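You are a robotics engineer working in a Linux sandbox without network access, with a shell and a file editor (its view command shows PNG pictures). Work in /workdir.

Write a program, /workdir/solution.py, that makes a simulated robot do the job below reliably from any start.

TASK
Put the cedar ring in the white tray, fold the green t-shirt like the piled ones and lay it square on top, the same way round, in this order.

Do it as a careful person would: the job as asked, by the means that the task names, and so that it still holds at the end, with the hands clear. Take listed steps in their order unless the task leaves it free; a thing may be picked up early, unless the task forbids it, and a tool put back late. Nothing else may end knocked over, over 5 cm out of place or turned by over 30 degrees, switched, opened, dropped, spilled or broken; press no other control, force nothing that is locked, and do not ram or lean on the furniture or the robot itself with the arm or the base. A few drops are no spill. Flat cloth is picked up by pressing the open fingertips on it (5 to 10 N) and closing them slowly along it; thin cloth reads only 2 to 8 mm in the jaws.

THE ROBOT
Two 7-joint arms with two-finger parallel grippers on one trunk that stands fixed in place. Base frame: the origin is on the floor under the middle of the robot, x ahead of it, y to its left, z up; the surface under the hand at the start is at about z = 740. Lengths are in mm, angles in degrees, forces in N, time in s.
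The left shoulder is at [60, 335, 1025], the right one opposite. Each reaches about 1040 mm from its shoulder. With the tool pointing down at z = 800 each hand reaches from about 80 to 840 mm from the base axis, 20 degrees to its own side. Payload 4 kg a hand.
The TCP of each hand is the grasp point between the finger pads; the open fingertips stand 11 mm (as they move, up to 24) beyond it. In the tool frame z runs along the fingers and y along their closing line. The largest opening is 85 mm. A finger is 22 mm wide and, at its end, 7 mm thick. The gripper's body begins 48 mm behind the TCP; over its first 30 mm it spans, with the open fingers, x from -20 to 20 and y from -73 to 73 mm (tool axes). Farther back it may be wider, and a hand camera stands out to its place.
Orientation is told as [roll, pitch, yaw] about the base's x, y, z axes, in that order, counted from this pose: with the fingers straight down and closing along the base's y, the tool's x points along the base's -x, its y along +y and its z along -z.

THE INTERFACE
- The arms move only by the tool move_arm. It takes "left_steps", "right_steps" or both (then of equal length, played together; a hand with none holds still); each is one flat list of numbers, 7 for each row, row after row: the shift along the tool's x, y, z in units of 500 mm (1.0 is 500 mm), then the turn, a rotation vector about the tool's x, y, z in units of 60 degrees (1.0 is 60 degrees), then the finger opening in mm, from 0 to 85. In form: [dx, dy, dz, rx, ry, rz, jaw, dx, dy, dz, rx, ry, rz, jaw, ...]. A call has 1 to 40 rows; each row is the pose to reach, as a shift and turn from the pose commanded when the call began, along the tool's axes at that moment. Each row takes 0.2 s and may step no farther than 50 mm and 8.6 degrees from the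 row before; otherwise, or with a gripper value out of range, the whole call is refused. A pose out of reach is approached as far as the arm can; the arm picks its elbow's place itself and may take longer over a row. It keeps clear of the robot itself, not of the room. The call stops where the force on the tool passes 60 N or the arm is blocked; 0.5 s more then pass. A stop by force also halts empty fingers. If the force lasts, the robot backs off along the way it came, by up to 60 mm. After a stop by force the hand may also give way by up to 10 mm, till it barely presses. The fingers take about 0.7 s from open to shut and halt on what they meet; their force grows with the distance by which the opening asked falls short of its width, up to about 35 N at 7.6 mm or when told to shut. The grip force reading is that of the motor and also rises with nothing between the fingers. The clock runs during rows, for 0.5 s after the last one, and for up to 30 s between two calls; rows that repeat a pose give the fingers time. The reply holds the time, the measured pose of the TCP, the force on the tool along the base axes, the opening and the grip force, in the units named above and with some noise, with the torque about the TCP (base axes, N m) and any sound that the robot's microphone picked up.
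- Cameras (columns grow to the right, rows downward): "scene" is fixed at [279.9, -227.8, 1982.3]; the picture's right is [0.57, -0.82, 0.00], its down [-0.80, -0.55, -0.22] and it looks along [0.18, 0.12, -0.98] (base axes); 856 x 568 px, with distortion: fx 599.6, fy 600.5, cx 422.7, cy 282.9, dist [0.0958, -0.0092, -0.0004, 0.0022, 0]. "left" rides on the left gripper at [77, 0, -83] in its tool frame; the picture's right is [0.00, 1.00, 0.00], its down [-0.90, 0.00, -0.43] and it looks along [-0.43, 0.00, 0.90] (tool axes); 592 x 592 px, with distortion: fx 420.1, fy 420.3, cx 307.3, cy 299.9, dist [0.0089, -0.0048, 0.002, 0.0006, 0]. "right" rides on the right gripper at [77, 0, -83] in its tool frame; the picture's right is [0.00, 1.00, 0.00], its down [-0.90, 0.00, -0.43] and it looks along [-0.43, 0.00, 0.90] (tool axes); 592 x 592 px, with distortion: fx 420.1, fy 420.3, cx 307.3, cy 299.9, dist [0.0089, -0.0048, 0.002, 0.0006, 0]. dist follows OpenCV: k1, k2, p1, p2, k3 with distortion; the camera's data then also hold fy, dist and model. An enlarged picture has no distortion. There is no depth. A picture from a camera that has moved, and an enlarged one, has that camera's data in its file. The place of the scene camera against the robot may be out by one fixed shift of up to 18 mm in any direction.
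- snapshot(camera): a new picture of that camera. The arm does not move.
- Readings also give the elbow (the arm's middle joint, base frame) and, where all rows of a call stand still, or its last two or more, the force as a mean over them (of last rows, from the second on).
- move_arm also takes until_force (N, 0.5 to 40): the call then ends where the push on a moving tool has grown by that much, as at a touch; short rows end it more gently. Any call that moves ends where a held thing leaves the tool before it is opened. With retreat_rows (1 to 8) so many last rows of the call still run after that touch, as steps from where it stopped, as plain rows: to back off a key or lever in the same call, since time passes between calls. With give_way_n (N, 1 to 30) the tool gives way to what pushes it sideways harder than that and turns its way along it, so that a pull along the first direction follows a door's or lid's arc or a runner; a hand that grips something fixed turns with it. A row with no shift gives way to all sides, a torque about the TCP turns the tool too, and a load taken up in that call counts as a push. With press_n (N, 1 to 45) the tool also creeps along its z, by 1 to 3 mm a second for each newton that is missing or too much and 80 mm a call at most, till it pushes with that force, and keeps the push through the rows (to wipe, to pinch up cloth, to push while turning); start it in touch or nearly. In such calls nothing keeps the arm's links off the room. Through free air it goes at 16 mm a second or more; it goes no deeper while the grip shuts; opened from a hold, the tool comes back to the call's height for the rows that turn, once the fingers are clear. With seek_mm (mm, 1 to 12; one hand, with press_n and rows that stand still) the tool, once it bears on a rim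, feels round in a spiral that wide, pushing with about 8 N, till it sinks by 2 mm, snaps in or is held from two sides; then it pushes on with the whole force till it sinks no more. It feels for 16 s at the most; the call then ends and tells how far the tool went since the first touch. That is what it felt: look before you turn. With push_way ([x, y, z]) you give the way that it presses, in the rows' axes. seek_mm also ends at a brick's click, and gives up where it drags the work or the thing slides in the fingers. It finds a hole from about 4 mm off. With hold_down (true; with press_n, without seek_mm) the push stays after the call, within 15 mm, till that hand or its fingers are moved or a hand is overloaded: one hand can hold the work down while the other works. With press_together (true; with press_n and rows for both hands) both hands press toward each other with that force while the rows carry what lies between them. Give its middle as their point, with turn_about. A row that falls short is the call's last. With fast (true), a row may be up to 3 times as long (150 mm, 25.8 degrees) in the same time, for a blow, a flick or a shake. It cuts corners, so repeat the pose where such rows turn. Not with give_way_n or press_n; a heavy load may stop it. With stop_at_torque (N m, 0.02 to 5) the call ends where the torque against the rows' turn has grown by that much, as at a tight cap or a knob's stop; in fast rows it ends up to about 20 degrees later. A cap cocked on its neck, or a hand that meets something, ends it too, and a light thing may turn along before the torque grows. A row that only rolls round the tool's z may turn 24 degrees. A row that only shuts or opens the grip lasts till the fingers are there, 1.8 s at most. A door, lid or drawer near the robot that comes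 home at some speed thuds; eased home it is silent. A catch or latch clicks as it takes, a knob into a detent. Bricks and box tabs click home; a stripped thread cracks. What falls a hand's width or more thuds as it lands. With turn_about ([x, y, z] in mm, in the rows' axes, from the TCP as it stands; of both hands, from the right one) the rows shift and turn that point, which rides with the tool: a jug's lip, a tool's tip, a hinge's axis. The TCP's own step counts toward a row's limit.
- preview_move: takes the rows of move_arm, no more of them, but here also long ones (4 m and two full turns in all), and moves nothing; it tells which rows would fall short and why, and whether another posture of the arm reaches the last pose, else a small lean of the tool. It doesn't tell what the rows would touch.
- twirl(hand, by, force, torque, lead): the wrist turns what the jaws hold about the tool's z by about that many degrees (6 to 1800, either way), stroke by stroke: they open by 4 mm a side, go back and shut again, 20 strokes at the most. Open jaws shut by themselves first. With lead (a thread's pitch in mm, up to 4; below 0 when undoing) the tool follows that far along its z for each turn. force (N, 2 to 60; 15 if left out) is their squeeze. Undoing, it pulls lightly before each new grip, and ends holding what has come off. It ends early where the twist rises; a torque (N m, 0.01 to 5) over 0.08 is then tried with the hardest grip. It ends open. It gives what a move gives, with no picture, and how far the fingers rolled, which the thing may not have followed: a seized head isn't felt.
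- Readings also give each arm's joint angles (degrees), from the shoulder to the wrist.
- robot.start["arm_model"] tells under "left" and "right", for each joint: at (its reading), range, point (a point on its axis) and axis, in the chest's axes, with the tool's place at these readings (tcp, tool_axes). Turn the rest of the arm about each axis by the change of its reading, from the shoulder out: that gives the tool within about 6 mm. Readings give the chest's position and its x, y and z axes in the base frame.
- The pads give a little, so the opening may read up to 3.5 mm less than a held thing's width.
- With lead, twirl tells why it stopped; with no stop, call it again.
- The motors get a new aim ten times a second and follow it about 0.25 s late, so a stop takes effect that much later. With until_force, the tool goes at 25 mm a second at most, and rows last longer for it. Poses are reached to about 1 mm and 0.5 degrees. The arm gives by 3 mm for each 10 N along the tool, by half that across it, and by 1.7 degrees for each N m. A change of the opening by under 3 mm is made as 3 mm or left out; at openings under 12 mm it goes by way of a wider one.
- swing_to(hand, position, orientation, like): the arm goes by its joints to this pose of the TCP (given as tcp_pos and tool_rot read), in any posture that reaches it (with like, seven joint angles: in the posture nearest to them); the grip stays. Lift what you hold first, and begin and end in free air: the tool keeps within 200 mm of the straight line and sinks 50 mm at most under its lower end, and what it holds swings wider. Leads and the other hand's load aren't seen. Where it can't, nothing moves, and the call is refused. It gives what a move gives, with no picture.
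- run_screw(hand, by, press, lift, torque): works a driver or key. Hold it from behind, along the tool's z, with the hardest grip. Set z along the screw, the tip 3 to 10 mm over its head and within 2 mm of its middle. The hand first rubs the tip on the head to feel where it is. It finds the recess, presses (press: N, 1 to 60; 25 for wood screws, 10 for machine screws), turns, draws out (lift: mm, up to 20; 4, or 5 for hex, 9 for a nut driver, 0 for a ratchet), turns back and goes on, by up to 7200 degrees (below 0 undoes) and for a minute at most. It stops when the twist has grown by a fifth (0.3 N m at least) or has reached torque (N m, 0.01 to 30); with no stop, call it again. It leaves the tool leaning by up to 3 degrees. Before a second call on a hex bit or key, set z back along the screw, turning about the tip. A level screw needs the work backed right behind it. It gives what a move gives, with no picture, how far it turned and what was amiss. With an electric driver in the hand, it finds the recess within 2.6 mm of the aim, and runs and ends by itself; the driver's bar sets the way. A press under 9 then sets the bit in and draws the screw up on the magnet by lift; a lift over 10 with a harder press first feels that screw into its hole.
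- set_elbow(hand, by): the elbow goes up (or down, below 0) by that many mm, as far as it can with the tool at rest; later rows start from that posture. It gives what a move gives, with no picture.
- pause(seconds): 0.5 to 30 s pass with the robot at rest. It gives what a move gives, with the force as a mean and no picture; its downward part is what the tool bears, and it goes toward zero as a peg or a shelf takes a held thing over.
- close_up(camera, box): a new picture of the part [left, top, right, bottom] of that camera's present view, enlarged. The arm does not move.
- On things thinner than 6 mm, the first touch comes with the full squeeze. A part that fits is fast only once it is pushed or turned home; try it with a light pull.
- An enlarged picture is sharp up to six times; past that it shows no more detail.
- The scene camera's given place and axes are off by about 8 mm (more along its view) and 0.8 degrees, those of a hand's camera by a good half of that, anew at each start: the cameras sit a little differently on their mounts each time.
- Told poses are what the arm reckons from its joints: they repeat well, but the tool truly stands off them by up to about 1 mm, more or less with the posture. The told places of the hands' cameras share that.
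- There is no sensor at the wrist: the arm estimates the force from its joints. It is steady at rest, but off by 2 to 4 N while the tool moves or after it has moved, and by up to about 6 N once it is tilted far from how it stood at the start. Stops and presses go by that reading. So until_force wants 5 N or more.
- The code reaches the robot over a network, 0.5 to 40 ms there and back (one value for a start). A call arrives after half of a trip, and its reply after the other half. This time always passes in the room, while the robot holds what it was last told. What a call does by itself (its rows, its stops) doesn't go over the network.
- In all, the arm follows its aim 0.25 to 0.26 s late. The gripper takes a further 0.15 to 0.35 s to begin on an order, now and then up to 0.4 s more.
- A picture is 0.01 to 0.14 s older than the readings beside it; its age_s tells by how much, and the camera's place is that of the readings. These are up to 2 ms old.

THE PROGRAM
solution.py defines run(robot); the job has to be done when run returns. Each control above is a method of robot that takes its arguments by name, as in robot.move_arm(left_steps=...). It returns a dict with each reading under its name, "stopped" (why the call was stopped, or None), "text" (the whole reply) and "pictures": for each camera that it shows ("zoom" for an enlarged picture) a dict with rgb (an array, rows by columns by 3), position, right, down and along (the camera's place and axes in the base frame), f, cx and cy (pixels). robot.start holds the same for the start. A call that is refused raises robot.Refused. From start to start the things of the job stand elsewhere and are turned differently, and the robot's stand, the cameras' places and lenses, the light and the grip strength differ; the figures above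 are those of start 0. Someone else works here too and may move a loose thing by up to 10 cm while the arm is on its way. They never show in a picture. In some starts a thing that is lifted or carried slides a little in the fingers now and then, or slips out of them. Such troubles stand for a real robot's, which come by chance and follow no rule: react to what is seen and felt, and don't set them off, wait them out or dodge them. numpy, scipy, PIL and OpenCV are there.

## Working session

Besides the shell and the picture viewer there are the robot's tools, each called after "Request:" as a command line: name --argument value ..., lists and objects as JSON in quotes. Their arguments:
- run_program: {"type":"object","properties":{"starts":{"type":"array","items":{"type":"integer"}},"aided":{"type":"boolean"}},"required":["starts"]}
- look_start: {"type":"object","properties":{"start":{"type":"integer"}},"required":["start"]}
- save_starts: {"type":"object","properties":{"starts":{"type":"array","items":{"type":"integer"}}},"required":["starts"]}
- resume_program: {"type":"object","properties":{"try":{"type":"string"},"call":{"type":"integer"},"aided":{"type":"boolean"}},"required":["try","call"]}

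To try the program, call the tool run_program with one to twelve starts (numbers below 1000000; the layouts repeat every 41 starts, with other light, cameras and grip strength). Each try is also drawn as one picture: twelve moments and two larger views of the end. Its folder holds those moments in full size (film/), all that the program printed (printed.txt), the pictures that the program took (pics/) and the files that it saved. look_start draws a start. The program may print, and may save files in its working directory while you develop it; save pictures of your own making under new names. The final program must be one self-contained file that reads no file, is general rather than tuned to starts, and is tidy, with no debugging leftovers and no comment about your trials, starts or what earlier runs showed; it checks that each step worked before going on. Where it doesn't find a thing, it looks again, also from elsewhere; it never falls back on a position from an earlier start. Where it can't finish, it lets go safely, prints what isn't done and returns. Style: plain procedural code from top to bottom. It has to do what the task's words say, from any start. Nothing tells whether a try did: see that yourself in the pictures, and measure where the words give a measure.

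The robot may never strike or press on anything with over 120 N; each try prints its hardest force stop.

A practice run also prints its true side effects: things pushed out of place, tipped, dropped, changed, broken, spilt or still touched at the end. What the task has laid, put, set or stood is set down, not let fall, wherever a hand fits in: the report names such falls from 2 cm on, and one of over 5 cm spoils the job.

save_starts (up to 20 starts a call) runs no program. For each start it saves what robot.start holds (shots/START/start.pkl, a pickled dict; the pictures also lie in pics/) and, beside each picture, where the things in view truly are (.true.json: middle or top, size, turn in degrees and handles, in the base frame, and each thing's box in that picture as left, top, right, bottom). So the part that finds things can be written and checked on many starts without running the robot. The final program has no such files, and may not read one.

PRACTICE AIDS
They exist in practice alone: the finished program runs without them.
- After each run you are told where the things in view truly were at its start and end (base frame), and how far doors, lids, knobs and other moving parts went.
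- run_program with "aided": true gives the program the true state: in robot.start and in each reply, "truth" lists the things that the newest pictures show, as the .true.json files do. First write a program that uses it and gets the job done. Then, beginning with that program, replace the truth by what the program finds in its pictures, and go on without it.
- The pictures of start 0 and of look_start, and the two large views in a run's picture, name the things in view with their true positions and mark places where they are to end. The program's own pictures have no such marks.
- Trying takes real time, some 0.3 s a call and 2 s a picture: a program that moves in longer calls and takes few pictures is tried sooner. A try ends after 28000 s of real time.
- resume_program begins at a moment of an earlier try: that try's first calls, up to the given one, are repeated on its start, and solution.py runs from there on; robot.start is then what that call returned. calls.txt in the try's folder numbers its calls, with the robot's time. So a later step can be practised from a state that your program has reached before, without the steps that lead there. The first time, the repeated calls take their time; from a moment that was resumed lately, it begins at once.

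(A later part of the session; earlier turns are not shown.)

```bash
cd /workdir; cat dev/src/1_arm.py dev/src/2_see.py
```

```text
"""Puts the cedar ring in the white tray, folds the green t-shirt and lays it on the pile.

Lengths are in mm and angles in degrees, in the base frame. The pose of a hand is
[x, y, z of the shut fingertips, yaw, lean along x, lean along y, opening].
"""
import re

import cv2
import numpy as np
from scipy.ndimage import uniform_filter1d
from scipy.spatial import cKDTree
from scipy.spatial.distance import cdist
from scipy.spatial.transform import Rotation as Rot

HANDS = ("left", "right")
SIDE = {"left": 1.0, "right": -1.0}
DOWN = np.diag([-1.0, 1.0, -1.0])
UPPER_ARM, FOREARM, HAND_LENGTH, FINGER, REACH = 420.8, 314.4, 333.5, 24.0, 712.0
CAMERA_PLACE, CAMERA_TILT = np.array([77.0, 0.0, -83.0 - FINGER]), 25.4
TABLE, VIEW_HEIGHT = 740.0, 615.0
RING_WIDTH, RING_HEIGHT = 48.0, 16.0
MOST_STEPS = 40

# One half of the flat shirt, from the hem round the sleeve to the collar: [along, across].
HALF_SHIRT = np.array([[0, 158], [248, 160], [245, 200], [315, 238], [395, 137], [430, 60], [438, 52], [427, 30]], float)
SHIRT = np.vstack([HALF_SHIRT, HALF_SHIRT[::-1] * [1, -1]])
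HEM_WIDTH, NECK_ASIDE = 2 * SHIRT[0, 1], 2.0

# How far each hand strokes over its shoulder of the shirt after the last fold.
STROKE = {"left": 79.0, "right": 65.0}

# What is known at the moment: the robot, its last reply, the hands' poses and what has been seen.
S = {}


class Trouble(Exception):
    """A step did not go as planned."""


# ---------------------------------------------------------------- geometry

def length(v):
    return float(np.linalg.norm(v))


def unit(v):
    return np.asarray(v, float) / (length(v) + 1e-9)


def heading(v):
    return np.degrees(np.arctan2(v[1], v[0]))


def way(angle):
    return np.array([np.cos(np.radians(angle)), np.sin(np.radians(angle))])


def frame(angle):
    return np.array([way(angle), way(angle + 90)])


def wrap(angle, period=360.0):
    return (angle + period / 2) % period - period / 2


def arccos(value):
    return np.degrees(np.arccos(np.clip(value, -1, 1)))


def tool_axes(yaw, lean):
    tilt = cv2.Rodrigues(np.radians([lean[1], -lean[0], 0.0]))[0]
    return tilt @ cv2.Rodrigues(np.radians([0.0, 0.0, yaw]))[0] @ DOWN


def axes(pose):
    return tool_axes(pose[3], pose[4:6])


def tcp(pose):
    return pose[:3] - FINGER * axes(pose)[:, 2]


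def drawn_back(jaw):
    """How far the open fingertips stand behind the shut ones."""
    return 13.0 * (jaw / 85.0) ** 2


# ---------------------------------------------------------------- reach of the arms

def shoulder(hand):
    return np.array([60.0, 335.0 * SIDE[hand], 1025.0])


def bearing(hand, xy):
    return heading(xy[:2] - shoulder(hand)[:2])


def posture(hand, pose):
    """Bearing, shoulder, elbow and wrist angles of the elbow-up arm, and the wrist's distance."""
    along = axes(pose)[:, 2]
    d = pose[:3] - HAND_LENGTH * along - shoulder(hand)
    span = min(length(d), UPPER_ARM + FOREARM - 1)
    elbow = 180 - arccos((UPPER_ARM ** 2 + FOREARM ** 2 - span ** 2) / (2 * UPPER_ARM * FOREARM))
    upper = arccos(unit(d)[2]) - arccos((UPPER_ARM ** 2 + span ** 2 - FOREARM ** 2) / (2 * UPPER_ARM * span))
    rise, run_out = way(upper + elbow)
    return heading(d), upper, elbow, arccos(np.r_[run_out * unit(d[:2]), rise] @ along), length(d)


def overreach(hand, pose):
    """1 where the pose is too far for the arm, -1 where it is too near, else 0."""
    *_, wrist, far = posture(hand, pose)
    return 1 if far > REACH or wrist > 110 else -1 if far < 262 else 0


def reachable(hand, pose):
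    """The pose, leaned from or toward the shoulder as far as the arm needs."""
    pose = np.array(pose, float)
    stretched = way(bearing(hand, pose)) * arccos(unit(shoulder(hand) - pose[:3])[2])
    for _ in range(120):
        excess = overreach(hand, pose)
        if not excess or length(stretched - pose[4:6]) < 1:
            break
        pose[4:6] += excess * unit(stretched - pose[4:6])
    return pose


def elbow_place(hand, pose):
    out, upper, *_ = posture(hand, pose)
    return shoulder(hand) + UPPER_ARM * np.r_[way(upper)[1] * way(out), way(upper)[0]]


def arm_line(hand, pose):
    """Points along the middle of the arm, from the shoulder to the gripper."""
    along = axes(pose)[:, 2]
    joints = [shoulder(hand), elbow_place(hand, pose), pose[:3] - HAND_LENGTH * along, pose[:3] - 94 * along]
    return np.vstack([np.linspace(a, b, 12) for a, b in zip(joints, joints[1:])])


def clearance(poses):
    return cdist(*[arm_line(h, poses[h]) for h in HANDS]).min() if len(poses) == 2 else np.inf


def feasible(poses):
    """The poses within reach, with the wrists leaned apart where the arms come close."""
    poses = {h: reachable(h, q) for h, q in poses.items()}
    for _ in range(20):
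        if clearance(poses) > 125:
            break
        poses = {h: reachable(h, q - [0, 0, 0, 0, 0, 1.5 * SIDE[h], 0]) for h, q in poses.items()}
    return poses


def grip_pose(hand, point, closing, camera_out=0.0):
    """A pose with both fingertips level, closing along that heading or as near to it as the reach allows.

    The camera stands away from the shoulder, or about camera_out degrees further round to the hand's own side.
    """
    out = bearing(hand, point)
    liked = out + 180 + SIDE[hand] * camera_out
    wanted = liked + wrap(closing + 90 - liked, 180)
    for share in np.linspace(0, 1, 7):
        yaw = wanted + share * wrap(out - wanted, 180)
        for lean in np.arange(0, 26 + 30 * share, 2.0):
            pose = np.r_[point, yaw, lean * way(out + wrap(yaw - out, 180)), 0.0]
            if overreach(hand, pose) <= 0:
                return pose
    raise Trouble(f"the {hand} hand does not reach the place")


def level_pair(points, yaw):
    """Poses on the table with level fingertips, leaned as little as the reach and the other arm allow."""
    choices = [[q for q in (np.r_[points[h], TABLE, yaw, -lean * way(yaw), 0.0] for lean in range(-12, 52, 3)) if not overreach(h, q)] for h in HANDS]
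    pairs = [dict(left=left, right=right) for left in choices[0] for right in choices[1]]
    if not pairs:
        raise Trouble("the hands do not reach the cloth")
    return max(pairs, key=lambda poses: (min(clearance(poses), 127), -sum(length(q[4:6]) for q in poses.values())))


# ---------------------------------------------------------------- moving

def note(reply, hands):
    """Keeps the reply, and takes these hands' poses from its readings."""
    S["reply"] = reply
    for h in hands:
        R = Rot.from_euler("xyz", reply[h + "_tool_rot"], degrees=True).as_matrix() @ DOWN
        lean = unit(R[:2, 2]) * arccos(-R[2, 2])
        yaw = -heading((tool_axes(0.0, lean).T @ R)[:2, 0])
        S[h] = np.r_[reply[h + "_tcp_pos"] + FINGER * R[:, 2], S[h][3] + wrap(yaw - S[h][3]), lean, S[h][6]]


def opening(hand):
    return S["reply"][hand + "_opening"]


def row(hand, pose):
    R = axes(S[hand])
    turn = Rot.from_matrix(R.T @ axes(pose)).as_rotvec(degrees=True)
    return np.r_[R.T @ (tcp(pose) - tcp(S[hand])) / 500.0, turn / 60.0, pose[6]].tolist()


def between(now, aim, step, least=1):
    """Poses from now to aim for the hands together, each within one row of the one before."""
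    shift = max(length(aim[h][:3] - now[h][:3]) for h in aim)
    turn = max(length(aim[h][3:6] - now[h][3:6]) for h in aim)
    n = max(least, int(np.ceil(max(shift / step, turn / 8.0) - 1e-6)))
    return [{h: np.r_[(now[h] + (aim[h] - now[h]) * k / n)[:6], aim[h][6]] for h in aim} for k in range(1, n + 1)]


def go(*legs, step=45.0, pressing=False, **options):
    """Moves along the legs and tells whether a touch that was asked for ended the move.

    A leg is {hand: {p, by, yaw, lean or jaw: value}}, with its own "step" or least "rows" if wanted.
    """
    hands = [h for h in HANDS if any(h in leg for leg in legs)]
    path = [{h: S[h] for h in hands}]
    for leg in legs:
        aim = {h: path[-1][h].copy() for h in hands}
        for h in hands:
            change = leg.get(h, {})
            for key, part in (("p", slice(0, 3)), ("yaw", 3), ("lean", slice(4, 6)), ("jaw", 6)):
                aim[h][part] = change.get(key, aim[h][part])
            aim[h][:3] += change.get("by", 0.0)
        for poses in between(path[-1], aim, leg.get("step", step), leg.get("rows", 1)):
            path += between(path[-1], feasible(poses), 46.0)
    path = path[1:]
    while path:
        path[:1] = between({h: S[h] for h in hands}, path[0], 47.0)
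        part = path[:40]
        reply = S["robot"].move_arm(**{h + "_steps": [v for poses in part for v in row(h, poses[h])] for h in hands}, **options)
        gaps = [max(length(reply[h + "_tcp_pos"] - tcp(poses[h])) for h in hands) for poses in part]
        short = [int(re.search(r"\d+", reply[key])[0]) for key in reply if "out of reach" in key]
        done = min(short) if short and gaps[-1] > 15 else len(part)
        fault = reply["stopped"] or ("a pose is out of reach" if short and gaps[done - 1] > 15 else None)
        log("reach", [(key, reply[key]) for key in reply if "out of reach" in key]) if short else None
        S.update(part[done - 1])
        note(reply, hands if fault or not pressing else ())
        if fault and "as much as was asked" in fault:
            return True
        if fault:
            log("!!", fault, [reply[h + "_joint angles"] for h in HANDS], {h: S[h].round().tolist() for h in hands})
            raise Trouble(fault)
        path = path[done:]
    return False


def each(hands, **change):
    return {h: change for h in hands}


def still(hands, rows=2):
    return {**each(hands), "rows": rows}


def at(pose, up=0.0, jaw=None):
    return dict(p=pose[:3] + [0, 0, up], yaw=pose[3], lean=pose[4:6], jaw=pose[6] if jaw is None else jaw)


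def swing(hand, pose):
    """Goes to the pose by the joints, with the elbow up."""
    out, upper, elbow, wrist, _ = posture(hand, pose)
    like = np.array([-SIDE[hand] * out, upper, 0.0, elbow, 0.0, wrist, SIDE[hand] * (180 + out - pose[3])])
    angles = Rot.from_matrix(axes(pose) @ DOWN.T).as_euler("xyz", degrees=True)
    reply = S["robot"].swing_to(hand=hand, position=tcp(pose).tolist(), orientation=angles.tolist(), like=like.tolist())
    S[hand] = np.r_[pose[:6], S[hand][6]]
    note(reply, [hand])
    log("swing", hand, reply[hand + "_joint angles"])


def rest_pose(hand):
    return np.array([400.0, 380.0 * SIDE[hand], TABLE + 316, 180.0, 0.0, 0.0, 85.0])


def untwist():
    """Brings an elbow that has drifted sideways back up."""
    for h in HANDS:
        if length(S["reply"][h + "_elbow"] - elbow_place(h, S[h])) > 80:
            swing(h, S[h])


def pinch(poses, jaw, press=8.0, least=1.2):
    """Presses the open fingertips on the cloth and shuts them on at least that thickness; wider after setbacks."""
    jaw += 6 * min(S["setbacks"], 3)
    sink, S["pinched"] = dict.fromkeys(poses, 0.0), poses

    def leg(gap, up):
        return {h: at(q, up + abs(axes(q)[2, :2]) @ [4, gap / 2] - drawn_back(gap) - sink[h], gap) for h, q in poses.items()}

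    go(leg(jaw, 130), leg(jaw, 25), still(poses))
    free = {h: S["reply"][h + "_force"][2] for h in poses}
    go({**leg(jaw, 10), "step": 15}, {**leg(jaw, 0), "step": 5}, still(poses), pressing=True)
    brief("touch", poses)
    for h in poses:
        sink[h] = np.clip(0.4 * (press + free[h] - S["reply"][h + "_force"][2]), -3.0, 4.0)
    go(leg(jaw, 0), leg(0.45 * jaw, 0), leg(0, 0), still(poses, 1), pressing=True)
    brief("shut %s" % np.round(list(sink.values()), 1), poses)
    check_hold(poses, least)


def check_hold(hands, least=1.2):
    if any(opening(h) < least for h in hands):
        raise Trouble("the cloth is not in the fingers")


def let_go(hands, jaw=30.0, *ways_out):
    go({**each(hands, jaw=jaw), "rows": 2}, *[{**each(hands, by=by), "step": 15} for by in (*ways_out, [0, 0, 30])], each(hands, by=[0, 0, 100]))


def holds(hand):
    return S[hand][6] == 0 and opening(hand) > 1.2


def back_off(hands=HANDS):
    """Opens these hands and lifts them clear."""
    for _ in range(3):
        try:
            go({**{h: dict(jaw=min(max(opening(h), S[h][6]) + 28, 85)) for h in hands}, "rows": 2},
               {h: dict(p=np.r_[S[h][:2], max(S[h][2], TABLE + 200)]) for h in hands}, step=25)
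            return
        except Trouble as trouble:
            print("Setback:", trouble)


def feel(hand, pose, jaw, above, below):
    """Lowers the open fingertips through the pose till they touch, and gives the height of what they met."""
    go({hand: at(pose, above, jaw)}, still([hand]))
    if not go({hand: at(pose, -below, jaw)}, step=5, until_force=6):
        raise Trouble("nothing is felt under the hand")
    return S[hand][2] + drawn_back(jaw)

# ---------------------------------------------------------------- seeing

def project(picture, points):
    d = points - picture["position"]
    x, y = (d @ picture[axis] / (d @ picture["along"]) for axis in ("right", "down"))
    k1, k2, p1, p2, k3 = picture.get("dist", np.zeros(5))
    r2 = x * x + y * y
    gain = 1 + r2 * (k1 + r2 * (k2 + r2 * k3))
    column = picture["cx"] + picture["f"] * (x * gain + 2 * p1 * x * y + p2 * (r2 + 2 * x * x))
    line = picture["cy"] + picture.get("fy", picture["f"]) * (y * gain + 2 * p2 * x * y + p1 * (r2 + 2 * y * y))
    return column.astype(np.float32), line.astype(np.float32)


def top_view(picture, z):
    """The picture laid on the level plane at height z: each pixel's place, and its colour against the table's.

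    Brightness, red over green and green over blue are logarithms, so the light and the camera's cast drop out.
    """
    ticks = np.linspace(-0.8, 0.8, 600) * (picture["position"][2] - z)
    places = np.dstack(np.meshgrid(ticks, ticks, indexing="ij")) + picture["position"][:2]
    pixels = project(picture, np.dstack([places, np.full(places.shape[:2], z)]))
    rgb = cv2.remap(picture["rgb"], *pixels, cv2.INTER_LINEAR)
    rim = (np.minimum(*pixels) < 5) | (np.maximum(*pixels) > len(picture["rgb"]) - 6)
    logs = np.log(cv2.GaussianBlur(rgb.astype(np.float32), (0, 0), 1.0) + 4)
    colours = np.dstack([logs.mean(2), -np.diff(logs, axis=2)])
    key = picture["camera"] + " wood"
    if key not in S:
        light, red, yellow = colours.transpose(2, 0, 1)
        S[key] = np.median(colours[(light > np.median(light)) & (abs(red - 0.2) < 0.12) & (abs(yellow - 0.3) < 0.14)], axis=0)
    light, red, yellow = (colours - S[key]).transpose(2, 0, 1)
    return dict(places=places, pixel=ticks[1] - ticks[0], light=light, rim=rim,
                wood=(abs(red) < 0.07) & (abs(yellow) < 0.09) & (light > -0.55),
                green=((red < -0.27) & (yellow > -0.2)) | ((red < 0.08) & (yellow > 0.3)),
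                print=(yellow > 0.2) & (red > -0.3) & (red < 0.12),
                orange=(yellow > 0.3) & (red > 0.12) & (red < 0.2 + 0.4 * yellow),
                cedar=(red > 0.22) & (yellow < 0.9 * red) & (red < 0.62),
                white=(red < -0.05) & (red > -0.25) & (yellow < -0.08) & (light > -0.15))


def outlines(view, colour, least):
    """The outlines of the patches of that colour that are wider than least and wholly in view, the largest first."""
    size = max(1, round(least / view["pixel"] / 2)) * 2 + 1
    mask = cv2.morphologyEx(view[colour].astype(np.uint8), cv2.MORPH_OPEN, cv2.getStructuringElement(cv2.MORPH_ELLIPSE, (size, size)))
    found = sorted(cv2.findContours(mask, cv2.RETR_EXTERNAL, cv2.CHAIN_APPROX_NONE)[0], key=cv2.contourArea, reverse=True)
    return [view["places"][c[:, 0, 1], c[:, 0, 0]] for c in found if len(c) > 20 and not view["rim"][c[:, 0, 1], c[:, 0, 0]].any()]


def area(outline):
    return cv2.contourArea(outline.astype(np.float32))


def centroid(outline):
    m = cv2.moments(outline.astype(np.float32))
    return np.array([m["m10"], m["m01"]]) / m["m00"]


def rectangle(outline):
    """Middle, size and angle of the least rectangle round the outline; its first side is the one nearest to x."""
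    angle = wrap(cv2.minAreaRect(outline.astype(np.float32))[2], 90)
    own = outline @ frame(angle).T
    return (own.min(0) + own.max(0)) / 2 @ frame(angle), np.ptp(own, axis=0), angle


def resample(outline, step):
    closed = np.vstack([outline, outline[:1]])
    run_length = np.r_[0, np.cumsum(np.linalg.norm(np.diff(closed, axis=0), axis=1))]
    return np.column_stack([np.interp(np.arange(0, run_length[-1], step), run_length, v) for v in closed.T])


def snapshot(hand):
    """A picture from that hand, with the camera's place corrected by what is known of its error."""
    reply = S["robot"].snapshot(camera=hand)
    log_truth(reply)
    picture = dict(reply["pictures"][hand], camera=hand)
    error = S.get(hand + " error", np.zeros(2)) * (0.5 + 0.5 * (picture["position"][2] - TABLE) / VIEW_HEIGHT)
    picture["position"] = picture["position"] - error @ [picture["right"], picture["down"]]
    return picture


def look_down(hand, xy, yaw=180.0):
    """A picture from straight above xy, with the other hand out of the way."""
    lean = -CAMERA_TILT * way(yaw)
    place = np.r_[xy, TABLE + VIEW_HEIGHT] - tool_axes(yaw, lean) @ CAMERA_PLACE
    go({h: dict(p=place, yaw=yaw, lean=lean, jaw=85) if h == hand else at(rest_pose(h)) for h in HANDS})
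    untwist()
    return snapshot(hand)


def shirt_in(picture, z=TABLE + 4):
    found = [o for o in outlines(top_view(picture, z), "green", 4) if area(o) > 8000]
    return resample(found[0], 2.0) if found else None


def ring_in(picture):
    """The middle of the ring's underside; its height follows from how large the ring looks."""
    view, eye = top_view(picture, TABLE), picture["position"]
    for outline in outlines(view, "cedar", 6):
        narrow, wide = sorted(cv2.minAreaRect(outline.astype(np.float32))[1])
        middle = centroid(outline)
        top = eye[2] + (TABLE - eye[2]) * RING_WIDTH / narrow
        round_enough = wide < 1.3 * narrow and 0.7 < area(outline) / (narrow * wide) < 0.86
        if round_enough and abs(top - TABLE) < 130 and S["front"] < middle[0] < S["back"]:
            z = np.clip(top, TABLE + RING_HEIGHT, TABLE + 80) - RING_HEIGHT / 2
            return eye + (np.r_[middle, TABLE] - eye) * (eye[2] - z) / (eye[2] - TABLE) - [0, 0, RING_HEIGHT / 2]
    return None


def tray_in(picture):
    view = top_view(picture, TABLE + 30)
    view["white"] &= (view["places"][..., 0] > S["front"]) & (view["places"][..., 0] < S["back"])
    for outline in outlines(view, "white", 60):
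        middle, size, angle = rectangle(outline)
        if size.min() > 150 and size.max() < 350 and area(outline) > 0.8 * size.prod():
            return dict(middle=middle, size=size, angle=angle)
    return None


def pile_in(picture):
    """The top shirt of the pile; its angle is the heading of the end where the collar's seams show."""
    view = top_view(picture, S["pile top"])
    for outline in outlines(view, "orange", 10):
        middle, size, angle = rectangle(outline)
        if size.min() > 150 and size.max() < 300 and area(outline) > 0.85 * size.prod():
            own = (view["places"] - middle) @ frame(angle).T / size
            seams = abs(view["light"] - cv2.GaussianBlur(view["light"], (0, 0), 3.0))
            ends = [seams[(abs(own[..., 0] - end) < 0.13) & (abs(own[..., 1]) < 0.3)].mean() for end in (0.3, -0.3)]
            log("pile", middle, size, angle, np.array(ends) * 1000)
            return dict(middle=middle, size=size, angle=angle + 180 * np.argmax(ends))
    return None


def free_run(ticks, share, start):
    """The ends of the stretch round start in which the share of free table stays high."""
    blocked = np.r_[ticks[0], ticks[share < 0.75], ticks[-1]]
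    return blocked[blocked < start].max(), blocked[blocked > start].min()


def measure_table(picture, heap):
    """Finds the front, the back and the middle line of the free part of the table round the heap."""
    view = top_view(picture, TABLE)
    x, y = view["places"][:, 0, 0], view["places"][0, :, 1]
    free = view["wood"] | (np.linalg.norm(view["places"] - centroid(heap), axis=2) < np.ptp(heap, axis=0).max() * 0.7)
    middle = centroid(heap)
    S["front"], S["back"] = free_run(x, free[:, abs(y - middle[1]) < 200].mean(1), middle[0])
    S["middle"] = np.mean(free_run(y, free[(x > middle[0]) & (x < S["back"])].mean(0), middle[1]))
    log("table", S["front"], S["back"], S["middle"])


def camera_error(pictures):
    """The camera's sideways error, from two pictures that it took at one place, turned differently."""
    seen = [centroid(shirt_in(p)) for p in pictures]
    turned = [np.array([p["right"], p["down"]]).T[:2] for p in pictures]
    return np.linalg.solve(turned[0] - turned[1], seen[0] - seen[1])


def print_in(picture, outline, z):
    """The middle of the shirt's print, if that shows."""
    view = top_view(picture, z)
    spots = [p for p in view["places"][view["print"]] if cv2.pointPolygonTest(outline.astype(np.float32), tuple(p), True) > 8]
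    return np.mean(spots, axis=0) if len(spots) * view["pixel"] ** 2 > 300 else None


def see_shirt():
    """The shirt's outline and the middle of its print."""
    for aside in (0, 300, -300):
        picture = look_down("left" if aside >= 0 else "right", [S["front"] + 150, S["middle"] + aside])
        outline = shirt_in(picture)
        if outline is not None:
            return outline, print_in(picture, outline, TABLE + 4)
    raise Trouble("the shirt is not in sight")


def fit(model, outline, headings):
    """Lays the model on the outline, starting from each heading; gives the least mean gap, its origin and its heading."""
    model, tree, results = resample(model, 6.0), cKDTree(outline), []
    for angle in headings:
        origin = outline.mean(0) - model.mean(0) @ frame(angle)
        for k in range(30):
            gaps, nearest = tree.query(model @ frame(angle) + origin)
            weights = 1 / (1 + (gaps / max(4.0, 40.0 - 2 * k)) ** 2)
            own, seen = np.average(model, 0, weights), np.average(outline[nearest], 0, weights)
            H = ((model - own) * weights[:, None]).T @ (outline[nearest] - seen)
            angle = heading([H[0, 0] + H[1, 1], H[0, 1] - H[1, 0]])
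            origin = seen - own @ frame(angle)
        gaps = np.minimum(cdist(model @ frame(angle) + origin, outline), 25)
        results.append(((gaps.min(0).mean() + gaps.min(1).mean()) / 2, origin, angle % 360))
    return min(results, key=lambda result: result[0])


def half_width():
    """How far from the shirt's middle line its sides are folded."""
    return S["packet"][1] / 2 - 1


def fit_folded(outline):
    """The best fit of a shirt that has its collar toward the robot and none, one or both of its sides folded in."""
    limits = ((np.inf, np.inf), (np.inf, half_width()), (half_width(), half_width()))
    models = [np.clip(resample(SHIRT, 2.0), [0, -right], [np.inf, left]) for right, left in limits]
    return min((fit(model, outline, [180]) for model in models), key=lambda result: result[0])


def corners(outline):
    """Indices of the places where the outline turns sharply outward."""
    before, after = outline - np.roll(outline, 15, axis=0), np.roll(outline, -15, axis=0) - outline
    turn = wrap(heading(after.T) - heading(before.T)) * np.sign(cv2.contourArea(outline.astype(np.float32), True))
    return [i for i in np.flatnonzero(turn > 40) if turn[i] >= np.take(turn, range(i - 14, i + 15), mode="wrap").max()]


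def bulk(outline):
    """The places that lie deepest inside the outline."""
    low = outline.min(0) - 10
    inside = cv2.fillPoly(np.zeros(np.int32(np.ptp(outline, axis=0))[::-1] + 20, np.uint8), [np.int32(outline - low)], 1)
    depth = cv2.distanceTransform(inside, cv2.DIST_L2, 5).T
    return np.argwhere(depth > 0.8 * depth.max()) + low


def loose_end(outline):
    """The part of the outline that stands out farthest from the bulk of the heap."""
    return outline[uniform_filter1d(cKDTree(bulk(outline)).query(outline)[0], 35, mode="wrap").argmax()]


def hem_of(outline):
    """The two ends of the best straight edge that is as long as the hem and has the sides running off squarely."""
    best, points = None, corners(outline)
    for i in points:
        for j in points:
            edge = np.take(outline, range(i, i + (j - i) % len(outline) + 1), axis=0, mode="wrap")
            width = length(edge[-1] - edge[0])
            if not 250 < width < 345 or 2.0 * len(edge) > 1.25 * width:
                continue
            bow = abs((edge - edge[0]) @ way(heading(edge[-1] - edge[0]) + 90)).max()
            sides = [outline[(i - 45) % len(outline)] - edge[0], outline[(j + 45) % len(outline)] - edge[-1]]
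            skew = [abs(side @ unit(edge[-1] - edge[0])) + 90 - length(side) for side in sides]
            cost = bow + 0.5 * abs(width - HEM_WIDTH) + 0.5 * min(skew) + 0.2 * max(skew)
            log("hem?", edge[0], edge[-1], width, bow, np.array(skew), cost)
            if cost < 50 and (best is None or cost < best[0]):
                best = cost, edge[0], edge[-1]
    return best and best[1:]


def edge_at(own, axis, place, sign, band=8.0):
    """The outermost reach of the outline along one axis, at a place on the other."""
    off = abs(own[:, 1 - axis] - place)
    return sign * np.max(sign * own[off < off.min() + band, axis])


def is_packet(outline, mark, slack):
    """Whether the shirt lies as a neat oblong of the pile's size, with its chest up and its collar away from the robot."""
    middle, size, angle = rectangle(outline)
    own = (outline - middle) @ frame(angle).T
    bulges = [size[k] / 2 - np.median([side * edge_at(own, k, t * size[1 - k], side, 3) for t in np.linspace(-0.4, 0.4, 17)])
              for k in (0, 1) for side in (1, -1)]
    if mark is None or max(abs(size - S["packet"])) > 18 + slack or max(bulges) > 15 + slack or area(outline) < (0.85 - slack / 200) * size.prod():
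        return False
    along, across = frame(angle) @ (mark - middle)
    return along < -15 and abs(across) < 20 and abs(angle) < 25
```

```bash
cd /workdir; cat dev/src/3_ring.py; cat dev/data.py
```

```text
# ---------------------------------------------------------------- the table and the ring

def survey():
    """Finds the shirt and the free part of the table, and measures the left camera's error on the way."""
    for h in HANDS[::-1]:
        swing(h, rest_pose(h))
    for hand, xy in (("left", (420, 50)), ("left", (500, 350)), ("right", (500, -300))):
        heap = shirt_in(look_down(hand, xy))
        if heap is not None:
            break
    else:
        raise Trouble("the shirt is not in sight")
    above = centroid(heap) - [60, 0]
    S["left error"] = camera_error([look_down("left", above, yaw) for yaw in (90.0, 180.0)])
    picture = snapshot("left")
    measure_table(picture, shirt_in(picture))
    S["spot"] = handover_spot(picture)
    log("error", S["left error"], "spot", S["spot"])


def handover_spot(picture):
    """A bare place on the table, as near to both shoulders as there is one."""
    view = top_view(picture, TABLE)
    bare = cv2.morphologyEx(view["wood"].astype(np.uint8), cv2.MORPH_CLOSE, np.ones((5, 5)))
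    places = view["places"][cv2.distanceTransform(bare, cv2.DIST_L2, 5) * view["pixel"] > 80]
    if not len(places):
        raise Trouble("the table has no bare place")
    return places[cdist(places, [shoulder(h)[:2] for h in HANDS]).max(1).argmin()]


def find(name, finder, first):
    """Looks down on the stretch of the table first mm left of its middle, then on the others, till the finder sees its thing."""
    for forward in (130, 260):
        for aside in sorted((440, 0, -440), key=lambda a: abs(a - first)):
            thing = finder(look_down("left" if aside >= 0 else "right", [S["front"] + forward, S["middle"] + aside]))
            if thing is not None:
                return thing
    raise Trouble(f"the {name} is not in sight")


def lies_in(tray, point):
    return bool(np.all(abs(frame(tray["angle"]) @ (point[:2] - tray["middle"])) < tray["size"] / 2 - 20))


def nearest_hand(point):
    return min(HANDS, key=lambda h: length(point[:2] - shoulder(h)[:2]))


def take_ring(hand, ring):
    """Follows the ring from close above, feels for what it lies on and grips it; gives that height."""
    for _ in range(4):
        pose = grip_pose(hand, ring, 90)
        go({hand: at(pose, 150, 85)}, {hand: at(pose, 50, 85)}, still([hand]))
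        seen = ring_in(snapshot(hand))
        if seen is None:
            raise Trouble("the ring is no longer there")
        moved, ring = length((seen - ring)[:2]), seen
        if moved < 20:
            break
    ground = feel(hand, grip_pose(hand, ring, 90), 72, 25, 30)
    brief("ground %.1f ring %s" % (ground, ring.round()), [hand])
    go({hand: dict(p=np.r_[S[hand][:2], ground + 3 - drawn_back(RING_WIDTH)])}, {hand: dict(jaw=0)})
    brief("ring", [hand])
    if abs(opening(hand) - RING_WIDTH) > 5:
        raise Trouble("the ring is not in the fingers")
    return ground


def set_ring_down(hand, way_points, height):
    """Carries the ring at that height and lowers it at the last point till it touches."""
    poses = [grip_pose(hand, np.r_[xy, height], 90) for xy in way_points]
    go({hand: dict(p=np.r_[S[hand][:2], height])}, *[{hand: at(q)} for q in poses], {hand: at(poses[-1], TABLE + 25 - height)}, still([hand]), step=35)
    touched = go({hand: at(poses[-1], TABLE - 12 - height)}, step=5, until_force=6)
    brief("set %s" % touched, [hand])
    go({hand: dict(jaw=70), "rows": 2}, {hand: dict(by=[0, 0, 150])})


def put_ring_in_tray():
    """Where one hand does not reach both the ring and the tray, the ring changes hands on the table."""
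    tray, aside = find("tray", tray_in, -440), 440
    for _ in range(8):
        try:
            ring = find("ring", ring_in, aside)
            aside, hand = ring[1] - S["middle"], nearest_hand(tray["middle"])
            direct = length((ring - shoulder(hand))[:2]) < 700 or nearest_hand(ring) == hand
            log("ring at", ring, direct)
            if direct:
                tray = find("tray", tray_in, tray["middle"][1] - S["middle"])
                if lies_in(tray, ring):
                    return
            else:
                hand = nearest_hand(ring)
            go({h: at(rest_pose(h)) for h in HANDS if h != hand})
            ground = take_ring(hand, ring)
            if direct:
                set_ring_down(hand, [tray["middle"] - [25, 0]], TABLE + 80)
            else:
                set_ring_down(hand, [[S["front"] + 85, ring[1] - SIDE[hand] * 150], S["spot"]], ground + 20)
            aside = S[hand][1] - S["middle"]
        except Trouble as trouble:
            log("trouble", trouble)
            print("Setback:", trouble)
            for h in HANDS:
                if holds(h) and S[h][2] > TABLE + 55:
                    set_ring_down(h, [S["spot"]], S[h][2])
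            back_off()
    raise Trouble("the ring is not in the tray")


def measure_pile():
    """Feels how high the pile is and measures its top shirt, whose rounded edges reach a little beyond its face."""
    S["pile top"] = TABLE + 40
    middle = find("pile", pile_in, 440)["middle"]
    hand = nearest_hand(middle)
    pose = grip_pose(hand, np.r_[middle, TABLE], 90)
    go({hand: at(pose, 200, 40)})
    S["pile top"] = feel(hand, pose, 40, 100, 0)
    log("pile top", S["pile top"])
    go({hand: at(pose, 200, 40)})
    S["pile"] = find("pile", pile_in, middle[1] - S["middle"])
    S["packet"] = S["pile"]["size"] + [12, 10]
    if abs(S["pile"]["angle"]) > 45:
        raise Trouble("the pile is turned too far for the arms")


import glob,json,sys,numpy as np,cv2,importlib.util
sys.path.insert(0,'/workdir/dev')
from topview import load
def module(*files):
    import types
    M=types.ModuleType('sol'); exec(compile(''.join(open('/workdir/'+f).read() for f in files),'sol','exec'),M.__dict__); M.log=lambda *a:None; return M
def things(s): return {t['name']:t for t in json.load(open(f'/workdir/shots/{s if s<40 else 27}/pics/000_scene.true.json'))['things']}
def offset(s): return np.array(things(s)['tee tray']['top'])-[717,-460,744]
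def pics(run,s): return [load(f) for f in sorted(glob.glob(f'/workdir/runs/{run}_start{s}/pics/*.png')) if '000_' not in f]
def starts(run): return sorted(int(d.split('start')[-1]) for d in glob.glob(f'/workdir/runs/{run}_start*'))
```

```bash
cd /workdir; cat dev/src/4_shirt.py; cat dev/topview.py; cat dev/final.py; cat dev/build.sh; ls runs | tail -14; ls runs/036_start306 runs/036_start306/pics
```

```text
# ---------------------------------------------------------------- spreading the shirt

def centre_line():
    """Where the shirt is laid: on the table's middle, or as near to it as suits both arms."""
    return float(np.clip(0, S["middle"] - 50, S["middle"] + 45))


def tip_grip(hand, outline, tip):
    """A pinch just inside a tip of the outline, closing along the tip."""
    inward = unit(outline[np.linalg.norm(outline - tip, axis=1) < 70].mean(0) - tip)
    return grip_pose(hand, np.r_[tip + 12 * inward, TABLE], heading(inward))


def lay_out(hand, yaw):
    """Lifts what one hand holds till it hangs free and lays it out across the table, over itself."""
    x, y = S["front"] + 210, S["middle"] + 15
    height = max(S[hand][2], TABLE + (440 if abs(S[hand][1] - y) > 280 else 200))
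    go({hand: dict(p=np.r_[S[hand][:2], height])}, {hand: dict(p=[x, y + SIDE[hand] * 110, TABLE + 490])}, {hand: dict(yaw=yaw)},
       still([hand], 3), {hand: dict(p=[x, y + SIDE[hand] * 60, TABLE + 286])}, {hand: dict(p=[x, y - SIDE[hand] * 220, TABLE + 16], lean=[0, 0])})
    brief("drawn", [hand])
    let_go([hand], 40)


def draw_out(outline, tip):
    """Lays the shirt out by one of its tips."""
    pose = tip_grip("left", outline, tip)
    natural = bearing("left", tip) + 180
    turn = wrap(90 - heading(tip - centroid(outline)))
    if not pose[4:6].any():
        pose[3] = natural + wrap(pose[3] + turn / 2 - natural, 180) - turn / 2
    pose[3] = np.clip(pose[3], natural - 150, natural + 150)
    pinch({"left": pose}, 40)
    lay_out("left", np.clip(pose[3] + turn, natural - 140, natural + 140))


def start_afresh(outline, mark):
    """Takes the shirt by its top layer, wherever it lies, so that its folds fall out."""
    point = bulk(outline).mean(0) if mark is None else mark
    hand = nearest_hand(point)
    pose = grip_pose(hand, np.r_[point, TABLE], 90)
    go({h: at(pose, 250, 40) if h == hand else at(rest_pose(h)) for h in HANDS})
    pose[2] = feel(hand, pose, 40, 140, 10)
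    pinch({hand: pose}, 40, press=5)
    lay_out(hand, 180.0)


def put_down():
    """After a mishap: what a hand still carries is laid out on the table, and the hands let go."""
    carrying = [h for h in HANDS if holds(h) and length((S[h] - S["pinched"][h])[:3]) > 50]
    if carrying:
        other = [h for h in HANDS if h != carrying[0]]
        back_off(other)
        try:
            go({h: at(rest_pose(h)) for h in other})
            lay_out(carrying[0], S[carrying[0]][3])
        except Trouble as trouble:
            print("Setback:", trouble)
    back_off()


def pair(middle, gap, angle, yaws, **change):
    """A leg for both hands, gap apart round the middle, on a line turned by the angle from the y axis."""
    return {h: dict(p=middle + np.r_[SIDE[h] * gap / 2 * way(90 + angle), 0], yaw=yaws[h] + angle, **change) for h in HANDS}


def hang_up(place, yaws, widest):
    """Lifts what both hands hold to that place, draws it taut between them and gives their distance."""
    across = (S["left"] - S["right"])[:2]
    start, gap, angle = (S["left"] + S["right"])[:3] / 2 + [0, 0, 100], length(across), wrap(heading(across) - 90)
    gap = min(gap, widest - 20)
    go(each(HANDS, by=[0, 0, 100]), *[pair(start + (place - start) * f, gap, angle * (1 - f), yaws) for f in (0.25, 0.5, 0.75)],
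       pair(place, gap, 0, yaws, lean=[10, 0]), still(HANDS))
    go(pair(place, widest, 0, yaws), step=10, until_force=5)
    brief("taut")
    check_hold(HANDS)
    return length((S["left"] - S["right"])[:2])


def tips_of(outline, last):
    """The two tips that lie farthest apart; or, if the shirt was last laid by two tips, one of those and a new one."""
    points = outline[(abs(outline[:, 1] - S["middle"]) < 245) | (outline[:, 0] < S["front"] + 220)]
    if last is None:
        spans = cdist(points, points)
        return points[list(np.unravel_index(spans.argmax(), spans.shape))] if spans.max() > 320 else None
    own = (points - last[0]) @ frame(heading(last[1] - last[0])).T
    apex = points[abs(own[:, 1]).argmax()]
    ends = [points[np.argmax(side * own[:, 0] - 0.5 * abs(own[:, 1]))] for side in (1, -1)]
    return np.array([apex, max(ends, key=lambda end: length(end - apex))]) if abs(own[:, 1]).max() > 100 else None


def lay_by_tips(outline, tips):
    """Hangs the shirt between two tips and lays it away from the robot; gives the places where they were let go."""
    pinch({h: tip_grip(h, outline, tip) for h, tip in zip(HANDS, sorted(tips, key=lambda p: -p[1]))}, 40)
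    x, y, yaws = S["front"], S["middle"], dict.fromkeys(HANDS, 180.0)
    gap = hang_up(np.array([x + 130, y, TABLE + 410]), yaws, 470) - 12
    go(pair([x + 65, y, TABLE + 346], gap, 0, yaws, lean=[0, 0]), pair([x + 345, y, TABLE + 46], gap, 0, yaws), pair([x + 405, y, TABLE + 11], gap, 0, yaws), step=40)
    places = [S[h][:2].copy() for h in HANDS]
    let_go(HANDS, 40)
    return places


def lay_by_hem(outline, left, right, turned):
    """Lays the shirt by its hem corners, away from the robot or, if turned, across the table."""
    across = unit(left - right)
    inward = way(heading(across) + 90) * np.sign(way(heading(across) + 90) @ (centroid(outline) - left))
    angle, poses, yaws = wrap(heading(across) - 90), {}, {}
    end = -90.0 if turned else 0.0
    for h, corner in zip(HANDS, (left, right)):
        pose = grip_pose(h, np.r_[corner, TABLE], heading(inward))
        sideways = (way(pose[3]) @ inward) ** 2
        pose[:2] += (5 + 10 * sideways) * inward - (15 - 10 * sideways) * SIDE[h] * across
        yaws[h] = min(pose[3] - angle + np.array([-180, 0, 180]), key=lambda yaw: max(abs(yaw + a - bearing(h, corner) - 180) for a in (angle, end)))
        poses[h] = np.r_[pose[:3], yaws[h] + angle, pose[4:]]
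    pinch(poses, 30)
    x, y = S["front"], centre_line()
    above = np.array([x + (240 if turned else 100), y, TABLE + 470])
    gap = min(hang_up(above, yaws, HEM_WIDTH - 6) - 10, HEM_WIDTH - 24)
    if turned:
        side = 1 if S["middle"] >= -15 else -1
        aside = np.array([x + 235, S["middle"] + side * 220, TABLE + 466])
        go(*[pair(above + (aside - above) * f, gap, end * f, yaws) for f in (0.25, 0.5, 0.75, 1)], pair(aside - [0, 0, 100], gap, end, yaws),
           pair([x + 235, -side * 30, TABLE + 11], gap, end, yaws, lean=[0, 0]), step=35)
    else:
        go(pair([x + 5, y, TABLE + 461], gap, 0, yaws, lean=[0, 0]), still(HANDS, 4), pair([x + 25, y, TABLE + 416], gap, 0, yaws),
           pair([x + 380, y, TABLE + 56], gap, 0, yaws, lean=[10, 0]), {**pair([x + 427, y, TABLE + 9], gap, 0, yaws, lean=[15, 0]), "step": 25}, step=35)
    brief("laid")
    right_corner = S["right"][:2].copy()
    let_go(HANDS)
    return right_corner if turned else None


def spread(outline, mark, before):
    """One step toward a shirt that lies flat, face down, with its hem away from the robot; gives what the next step should know."""
    hem, tips = hem_of(outline), tips_of(outline, before.get("tips"))
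    misfit, _, angle = fit(SHIRT, outline, range(0, 360, 30))
    log("shirt: misfit", misfit, angle, "mark", mark, "hem", hem, "tips", tips)
    by_hem, by_tips = before.get("by_hem", 0) * (misfit >= 11), before.get("by_tips", 0)
    if hem and by_hem < 2:
        left, right = sorted(hem, key=lambda p: -p[1])
        turned = False
        if before.get("corner") is not None:
            left, right = sorted(hem, key=lambda p: length(p - before["corner"]))
        elif misfit < 11 and (mark is not None or np.ptp(outline @ way(angle)) > 370):
            left, right = sorted(hem, key=lambda p: p @ way(angle + (90 if mark is None else -90)))
            turned = abs(wrap(heading(left - right) - 90)) > 100
            if turned:
                left, right = right, left
        return dict(corner=lay_by_hem(outline, left, right, turned), by_hem=by_hem + (not turned))
    if hem:
        draw_out(outline, outline[cdist(outline, hem).min(1).argmax()])
    elif tips is not None and by_tips < 3:
        return dict(tips=lay_by_tips(outline, tips), by_tips=by_tips + 1)
    else:
        draw_out(outline, loose_end(outline))
    return {}


# ---------------------------------------------------------------- folding

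def turn_over(targets, rest, arch):
    """Carries the pinched cloth over an arch to the targets."""
    legs = [{} for _ in range(10)]
    for h, target in targets.items():
        start, travel = S[h], target - S[h][:2]
        for leg, f in zip(legs, np.linspace(0.1, 1, 10)):
            done, height = (1 - np.cos(np.pi * f)) / 2, arch * length(travel) * np.sin(np.pi * f) + rest * f
            leg[h] = dict(p=np.r_[start[:2] + done * travel, TABLE + height], lean=start[4:6] * (1 - f))
    go(*legs, step=28)
    brief("over", targets)
    check_hold(HANDS)


def fold_side(outline, origin, angle, side):
    """Folds the side to the left (1) or right (-1) of the line from hem to collar, by its hem corner and its cuff."""
    R = frame(angle)
    own = (outline - origin) @ R.T
    upper = own[own[:, 0] > 230]
    cuff = upper[np.argmax(upper @ [0.2, side])] - [2, side * 12]
    along = edge_at(own, 0, side * 120, -1) + 20
    corner = np.array([along, edge_at(own, 1, along, side) - side * 8])
    points = dict(zip(HANDS[::-side], (corner, cuff)))
    log("side", side, corner, cuff)
    pinch(level_pair({h: p @ R + origin for h, p in points.items()}, angle), 30, press=9)
    crease = half_width() + 3 + side * NECK_ASIDE
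    turn_over({h: [u, side * min(2 * crease - side * v, side * v)] @ R + origin for h, (u, v) in points.items()}, 14, 0.375)
    let_go(HANDS, 26, [0, 0, 5], np.r_[-22 * side * R[1], 4])


def fold_collar(outline):
    """Folds the near end of the strip over by its shoulders, so that the pile's length remains, and strokes the shoulders flat."""
    middle, size, angle = rectangle(outline)
    R = frame(angle)
    own = (outline - middle) @ R.T
    short_of_hem = np.clip(size[0] + 44 - 2 * S["packet"][0], 15, 44)
    poses, targets = {}, {}
    for h in HANDS:
        across = sum(edge_at(own, 1, 60 - size[0] / 2, side) for side in (1, -1)) / 2 + SIDE[h] * (half_width() - 22)
        point = [edge_at(own, 0, across, -1, 3) + 15, across] @ R + middle
        poses[h] = grip_pose(h, np.r_[point, TABLE], angle, 70)
        targets[h] = [edge_at(own, 0, 0, 1, 60) - short_of_hem, across] @ R + middle
    log("strip", middle, size, angle)
    pinch(poses, 44, press=12)
    turn_over(targets, 18, 0.27)

    def stroke(share, up):
        return {h: dict(p=np.r_[targets[h] + [share * STROKE[h] - 45, (share - 1) * SIDE[h] * 4] @ R, TABLE + up], jaw=0) for h in HANDS}

    go({**each(HANDS, jaw=26), "rows": 2}, {**each(HANDS, by=[0, 0, 45]), "step": 15})
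    peek()
    go({**stroke(0, 60), "rows": 4}, stroke(0, 33), stroke(1, 27), stroke(1, 60), {**stroke(0.6, 160), "step": 45}, step=12)


# ---------------------------------------------------------------- stacking

def stack(outline):
    """Takes the packet by its sides near the collar, lets it hang and lays it out on the pile."""
    S["pile"] = find("pile", pile_in, S["pile"]["middle"][1] - S["middle"])
    pile, top = S["pile"], S["pile top"]
    middle, size, angle = rectangle(outline)
    R = frame(angle)
    own = (outline - middle) @ R.T
    along = min(edge_at(own, 0, side * (size[1] / 2 - 22), 1, 4) for side in (1, -1)) - 58
    hang, poses = size[0] / 2 + along, {}
    for h in HANDS:
        point = [along, edge_at(own, 1, along, SIDE[h]) * 0.97 - SIDE[h] * 25] @ R + middle
        poses[h] = grip_pose(h, np.r_[point, TABLE], angle + 90)
        poses[h][4:6] -= SIDE[h] * 10 * R[1]
    log("packet", middle, size, angle, "along", along)
    pinch(poses, 62, press=12, least=4.0)
    start, gap = (S["left"] + S["right"])[:2] / 2, length((S["left"] - S["right"])[:2])

    def leg(xy, z, turn, leans, slack):
        both = pair(np.r_[xy, z], gap - slack, turn, dict.fromkeys(HANDS, 180.0))
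        return {h: dict(both[h], lean=lean * way(turn + 90) + 20 * way(turn)) for h, lean in zip(HANDS, leans)}

    def over_pile(forward, up):
        return leg(pile["middle"] + [forward + 2, -3] @ frame(pile["angle"]), top + up, pile["angle"], (0, 40), 12)

    go(leg(start - 20 * R[0], TABLE + 70, angle, (-10, 10), 8), leg(start - 120 * R[0], TABLE + hang + 20, angle, (-10, 15), 8),
       leg(start - 140 * R[0], TABLE + hang + 90, angle, (-10, 20), 8), over_pile(-99, hang + 45), still(HANDS, 3), step=30)
    brief("hung")
    check_hold(HANDS, 3.0)
    go(over_pile(-105, hang - 10), over_pile(along - 45, 60), over_pile(along, 18), step=20)
    brief("placed")
    go({**each(HANDS, jaw=34), "rows": 2}, {**{h: dict(by=-35 * axes(S[h])[:, 2] + [0, 0, 10]) for h in HANDS}, "step": 15}, each(HANDS, by=[0, 0, 100]))


def pat_down():
    """Presses the shirt on the pile flat with the fingertips, first along its middle, then round its sides."""
    pile, alongs = S["pile"], (-0.35, -0.125, 0.1, 0.31)
    hand = nearest_hand(pile["middle"])
    for share in [(u, 0) for u in alongs[2::-1]] + [(u, side * 0.325) for side in (1, -1) for u in alongs[::side]]:
        pose = grip_pose(hand, np.r_[pile["middle"] + share * S["packet"] @ frame(pile["angle"]), S["pile top"] + 3], 90)
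        go({hand: dict(p=np.r_[S[hand][:2], max(S[hand][2], pose[2] + 52)])}, {hand: at(pose, 52, 40)},
           {hand: at(pose, 16, 40), "step": 18}, {hand: at(pose, 0, 40), "step": 6}, still([hand]), step=28, pressing=True)
    go({hand: dict(by=[0, 0, 150])}, step=28)


def lies_on_pile(slack=0.0):
    """Whether the shirt lies neatly and squarely on the pile, with each of its edges near the pile's."""
    pile, z = S["pile"], S["pile top"] + 15
    picture = look_down("left", pile["middle"])
    outline = shirt_in(picture, z)
    if outline is None:
        return False
    own = (outline - pile["middle"]) @ frame(pile["angle"]).T
    misses = np.r_[own.max(0), -own.min(0)] - np.tile(S["packet"] / 2, 2)
    log("result", *rectangle(own))
    return is_packet(outline, print_in(picture, outline, z + 15), slack) and max(abs(misses)) < 20 + slack and abs(rectangle(own)[2]) < 8


def fold_and_stack():
    """Looks at the shirt and does what it needs next, till it lies on the pile."""
    before, folded = {}, False
    for _ in range(MOST_STEPS):
        outline, mark = see_shirt()
        misfit, origin, angle = fit_folded(outline)
        wide = [side for side in (1, -1) if max(side * (outline - origin) @ way(angle + 90)) > half_width() + 14]
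        astray = abs(centroid(outline)[1] - S["middle"]) > 230
        packed = not astray and S["setbacks"] < 4 and is_packet(outline, mark, 4)
        log("seen: misfit", misfit, origin, angle, "mark", mark, "wide", wide, "size", rectangle(outline)[1], "setbacks", S["setbacks"])
        try:
            if packed:
                stack(outline)
                if lies_on_pile(4):
                    pat_down()
            elif S["setbacks"] < 4 and misfit < (13 if folded else 11) and mark is None and abs(angle - 180) < 15:
                if wide:
                    fold_side(outline, origin, angle, wide[0])
                else:
                    fold_collar(outline)
                before, folded = {}, True
            elif astray or folded or S["setbacks"] > 4:
                start_afresh(outline, mark)
                before, folded = {}, False
            else:
                before = spread(outline, mark, before)
            S["setbacks"] = 0
        except Trouble as trouble:
            log("trouble", trouble)
            print("Setback:", trouble)
            S["setbacks"] += 1
            put_down()
        if packed and lies_on_pile() and accept():
            return
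    raise Trouble("the shirt does not come out neat")


def run(robot):
    S.clear()
    S.update({h: np.array([0, 0, 0, 180.0, 0, 0, 85.0]) for h in HANDS}, robot=robot, setbacks=0)
    note(robot.start, HANDS)
    variant(robot)
    to_do = ["putting the ring in the tray", "folding the shirt and laying it on the pile"]
    try:
        survey()
        put_ring_in_tray()
        to_do.pop(0)
        measure_pile()
        fold_and_stack()
        log("done")
    except (Trouble, robot.Refused) as trouble:
        log("trouble", trouble)
        print(f"Not done: {', '.join(to_do)} ({trouble})")
        back_off()
import numpy as np, cv2, json, sys
def load(path):
    d=json.load(open(path.replace('.png','.json')))
    d={k:(np.array(v,float) if isinstance(v,list) else v) for k,v in d.items()}
    d['rgb']=cv2.imread(path)[:,:,::-1].copy()
    return d
def project(pic,P):
    d=P-pic['position']; z=d@pic['along']; x=d@pic['right']/z; y=d@pic['down']/z
    k1,k2,p1,p2,k3=pic.get('dist',np.zeros(5)) if pic.get('dist') is not None else np.zeros(5)
    r2=x*x+y*y; g=1+k1*r2+k2*r2*r2+k3*r2**3
    return np.stack([pic['cx']+pic['f']*(x*g+2*p1*x*y+p2*(r2+2*x*x)),pic['cy']+pic.get('fy',pic['f'])*(y*g+p1*(r2+2*y*y)+2*p2*x*y)],-1)
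def top(pic,x0,x1,y0,y1,z=740,res=1.0):
    X,Y=np.meshgrid(np.arange(x1,x0,-res),np.arange(y1,y0,-res),indexing='ij')
    uv=project(pic,np.stack([X,Y,np.full_like(X,z)],-1).astype(float)).astype(np.float32)
    return cv2.remap(pic['rgb'],uv[...,0],uv[...,1],cv2.INTER_CUBIC)
def grid(im,x1,y1,res,stepmm=100):
    im=im.copy()
    for r in range(im.shape[0]):
        x=x1-r*res
        if abs(x/stepmm-round(x/stepmm))*stepmm<res/2+1e-6: im[r,::4]=(255,0,0); cv2.putText(im,str(int(round(x))),(0,r),0,0.4,(255,255,0),1)
    for c in range(im.shape[1]):
        y=y1-c*res
        if abs(y/stepmm-round(y/stepmm))*stepmm<res/2+1e-6: im[::4,c]=(255,0,0); cv2.putText(im,str(int(round(y))),(c,10),0,0.4,(255,255,0),1)
    return im
if __name__=='__main__':
    p=load('shots/37/pics/000_scene.png')
    im=grid(top(p,200.,1150.,-750.,750.,740,1.25),1150,750,1.25)
    cv2.imwrite('dev/t.png',im[:,:,::-1])
"""final.py: src without the debugging lines -> ../solution.py"""
import re,ast
s=''.join(open(f'/workdir/dev/src/{n}.py').read() for n in ('1_arm','2_see','3_ring','4_shirt'))
s=s.replace('\n# ------','\n\n# ------').replace(' and accept()','').replace('touched = go(','go(')
s=''.join(l for l in s.splitlines(True) if not re.match(r'\s*(log|brief|log_truth|variant|peek)\(',l))
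s=re.sub(r'\n+(# -{20,} [^\n]*)\n+',r'\n\n\n\1\n\n',s).rstrip()+'\n'
ast.parse(s); open('/workdir/solution.py','w').write(s); print(len(s.splitlines()),'lines')
cd /workdir/dev; cat src/1_arm.py dbg.py src/2_see.py src/3_ring.py src/4_shirt.py which.py var.py > ../solution.py
035_start8
035_start9
036_start300
036_start301
036_start302
036_start303
036_start304
036_start305
036_start306
036_start307
036_start308
036_start309
036_start310
036_start311
runs/036_start306:
calls.txt
film
film.png
pics
printed.txt
solution.py

runs/036_start306/pics:
000_left.json
000_left.png
000_right.json
000_right.png
000_scene.json
000_scene.png
006_left.json
006_left.png
009_left.json
009_left.png
011_left.json
011_left.png
012_left.json
012_left.png
015_right.json
015_right.png
017_left.json
017_left.png
020_left.json
020_left.png
022_right.json
022_right.png
025_left.json
025_left.png
027_left.json
027_left.png
```

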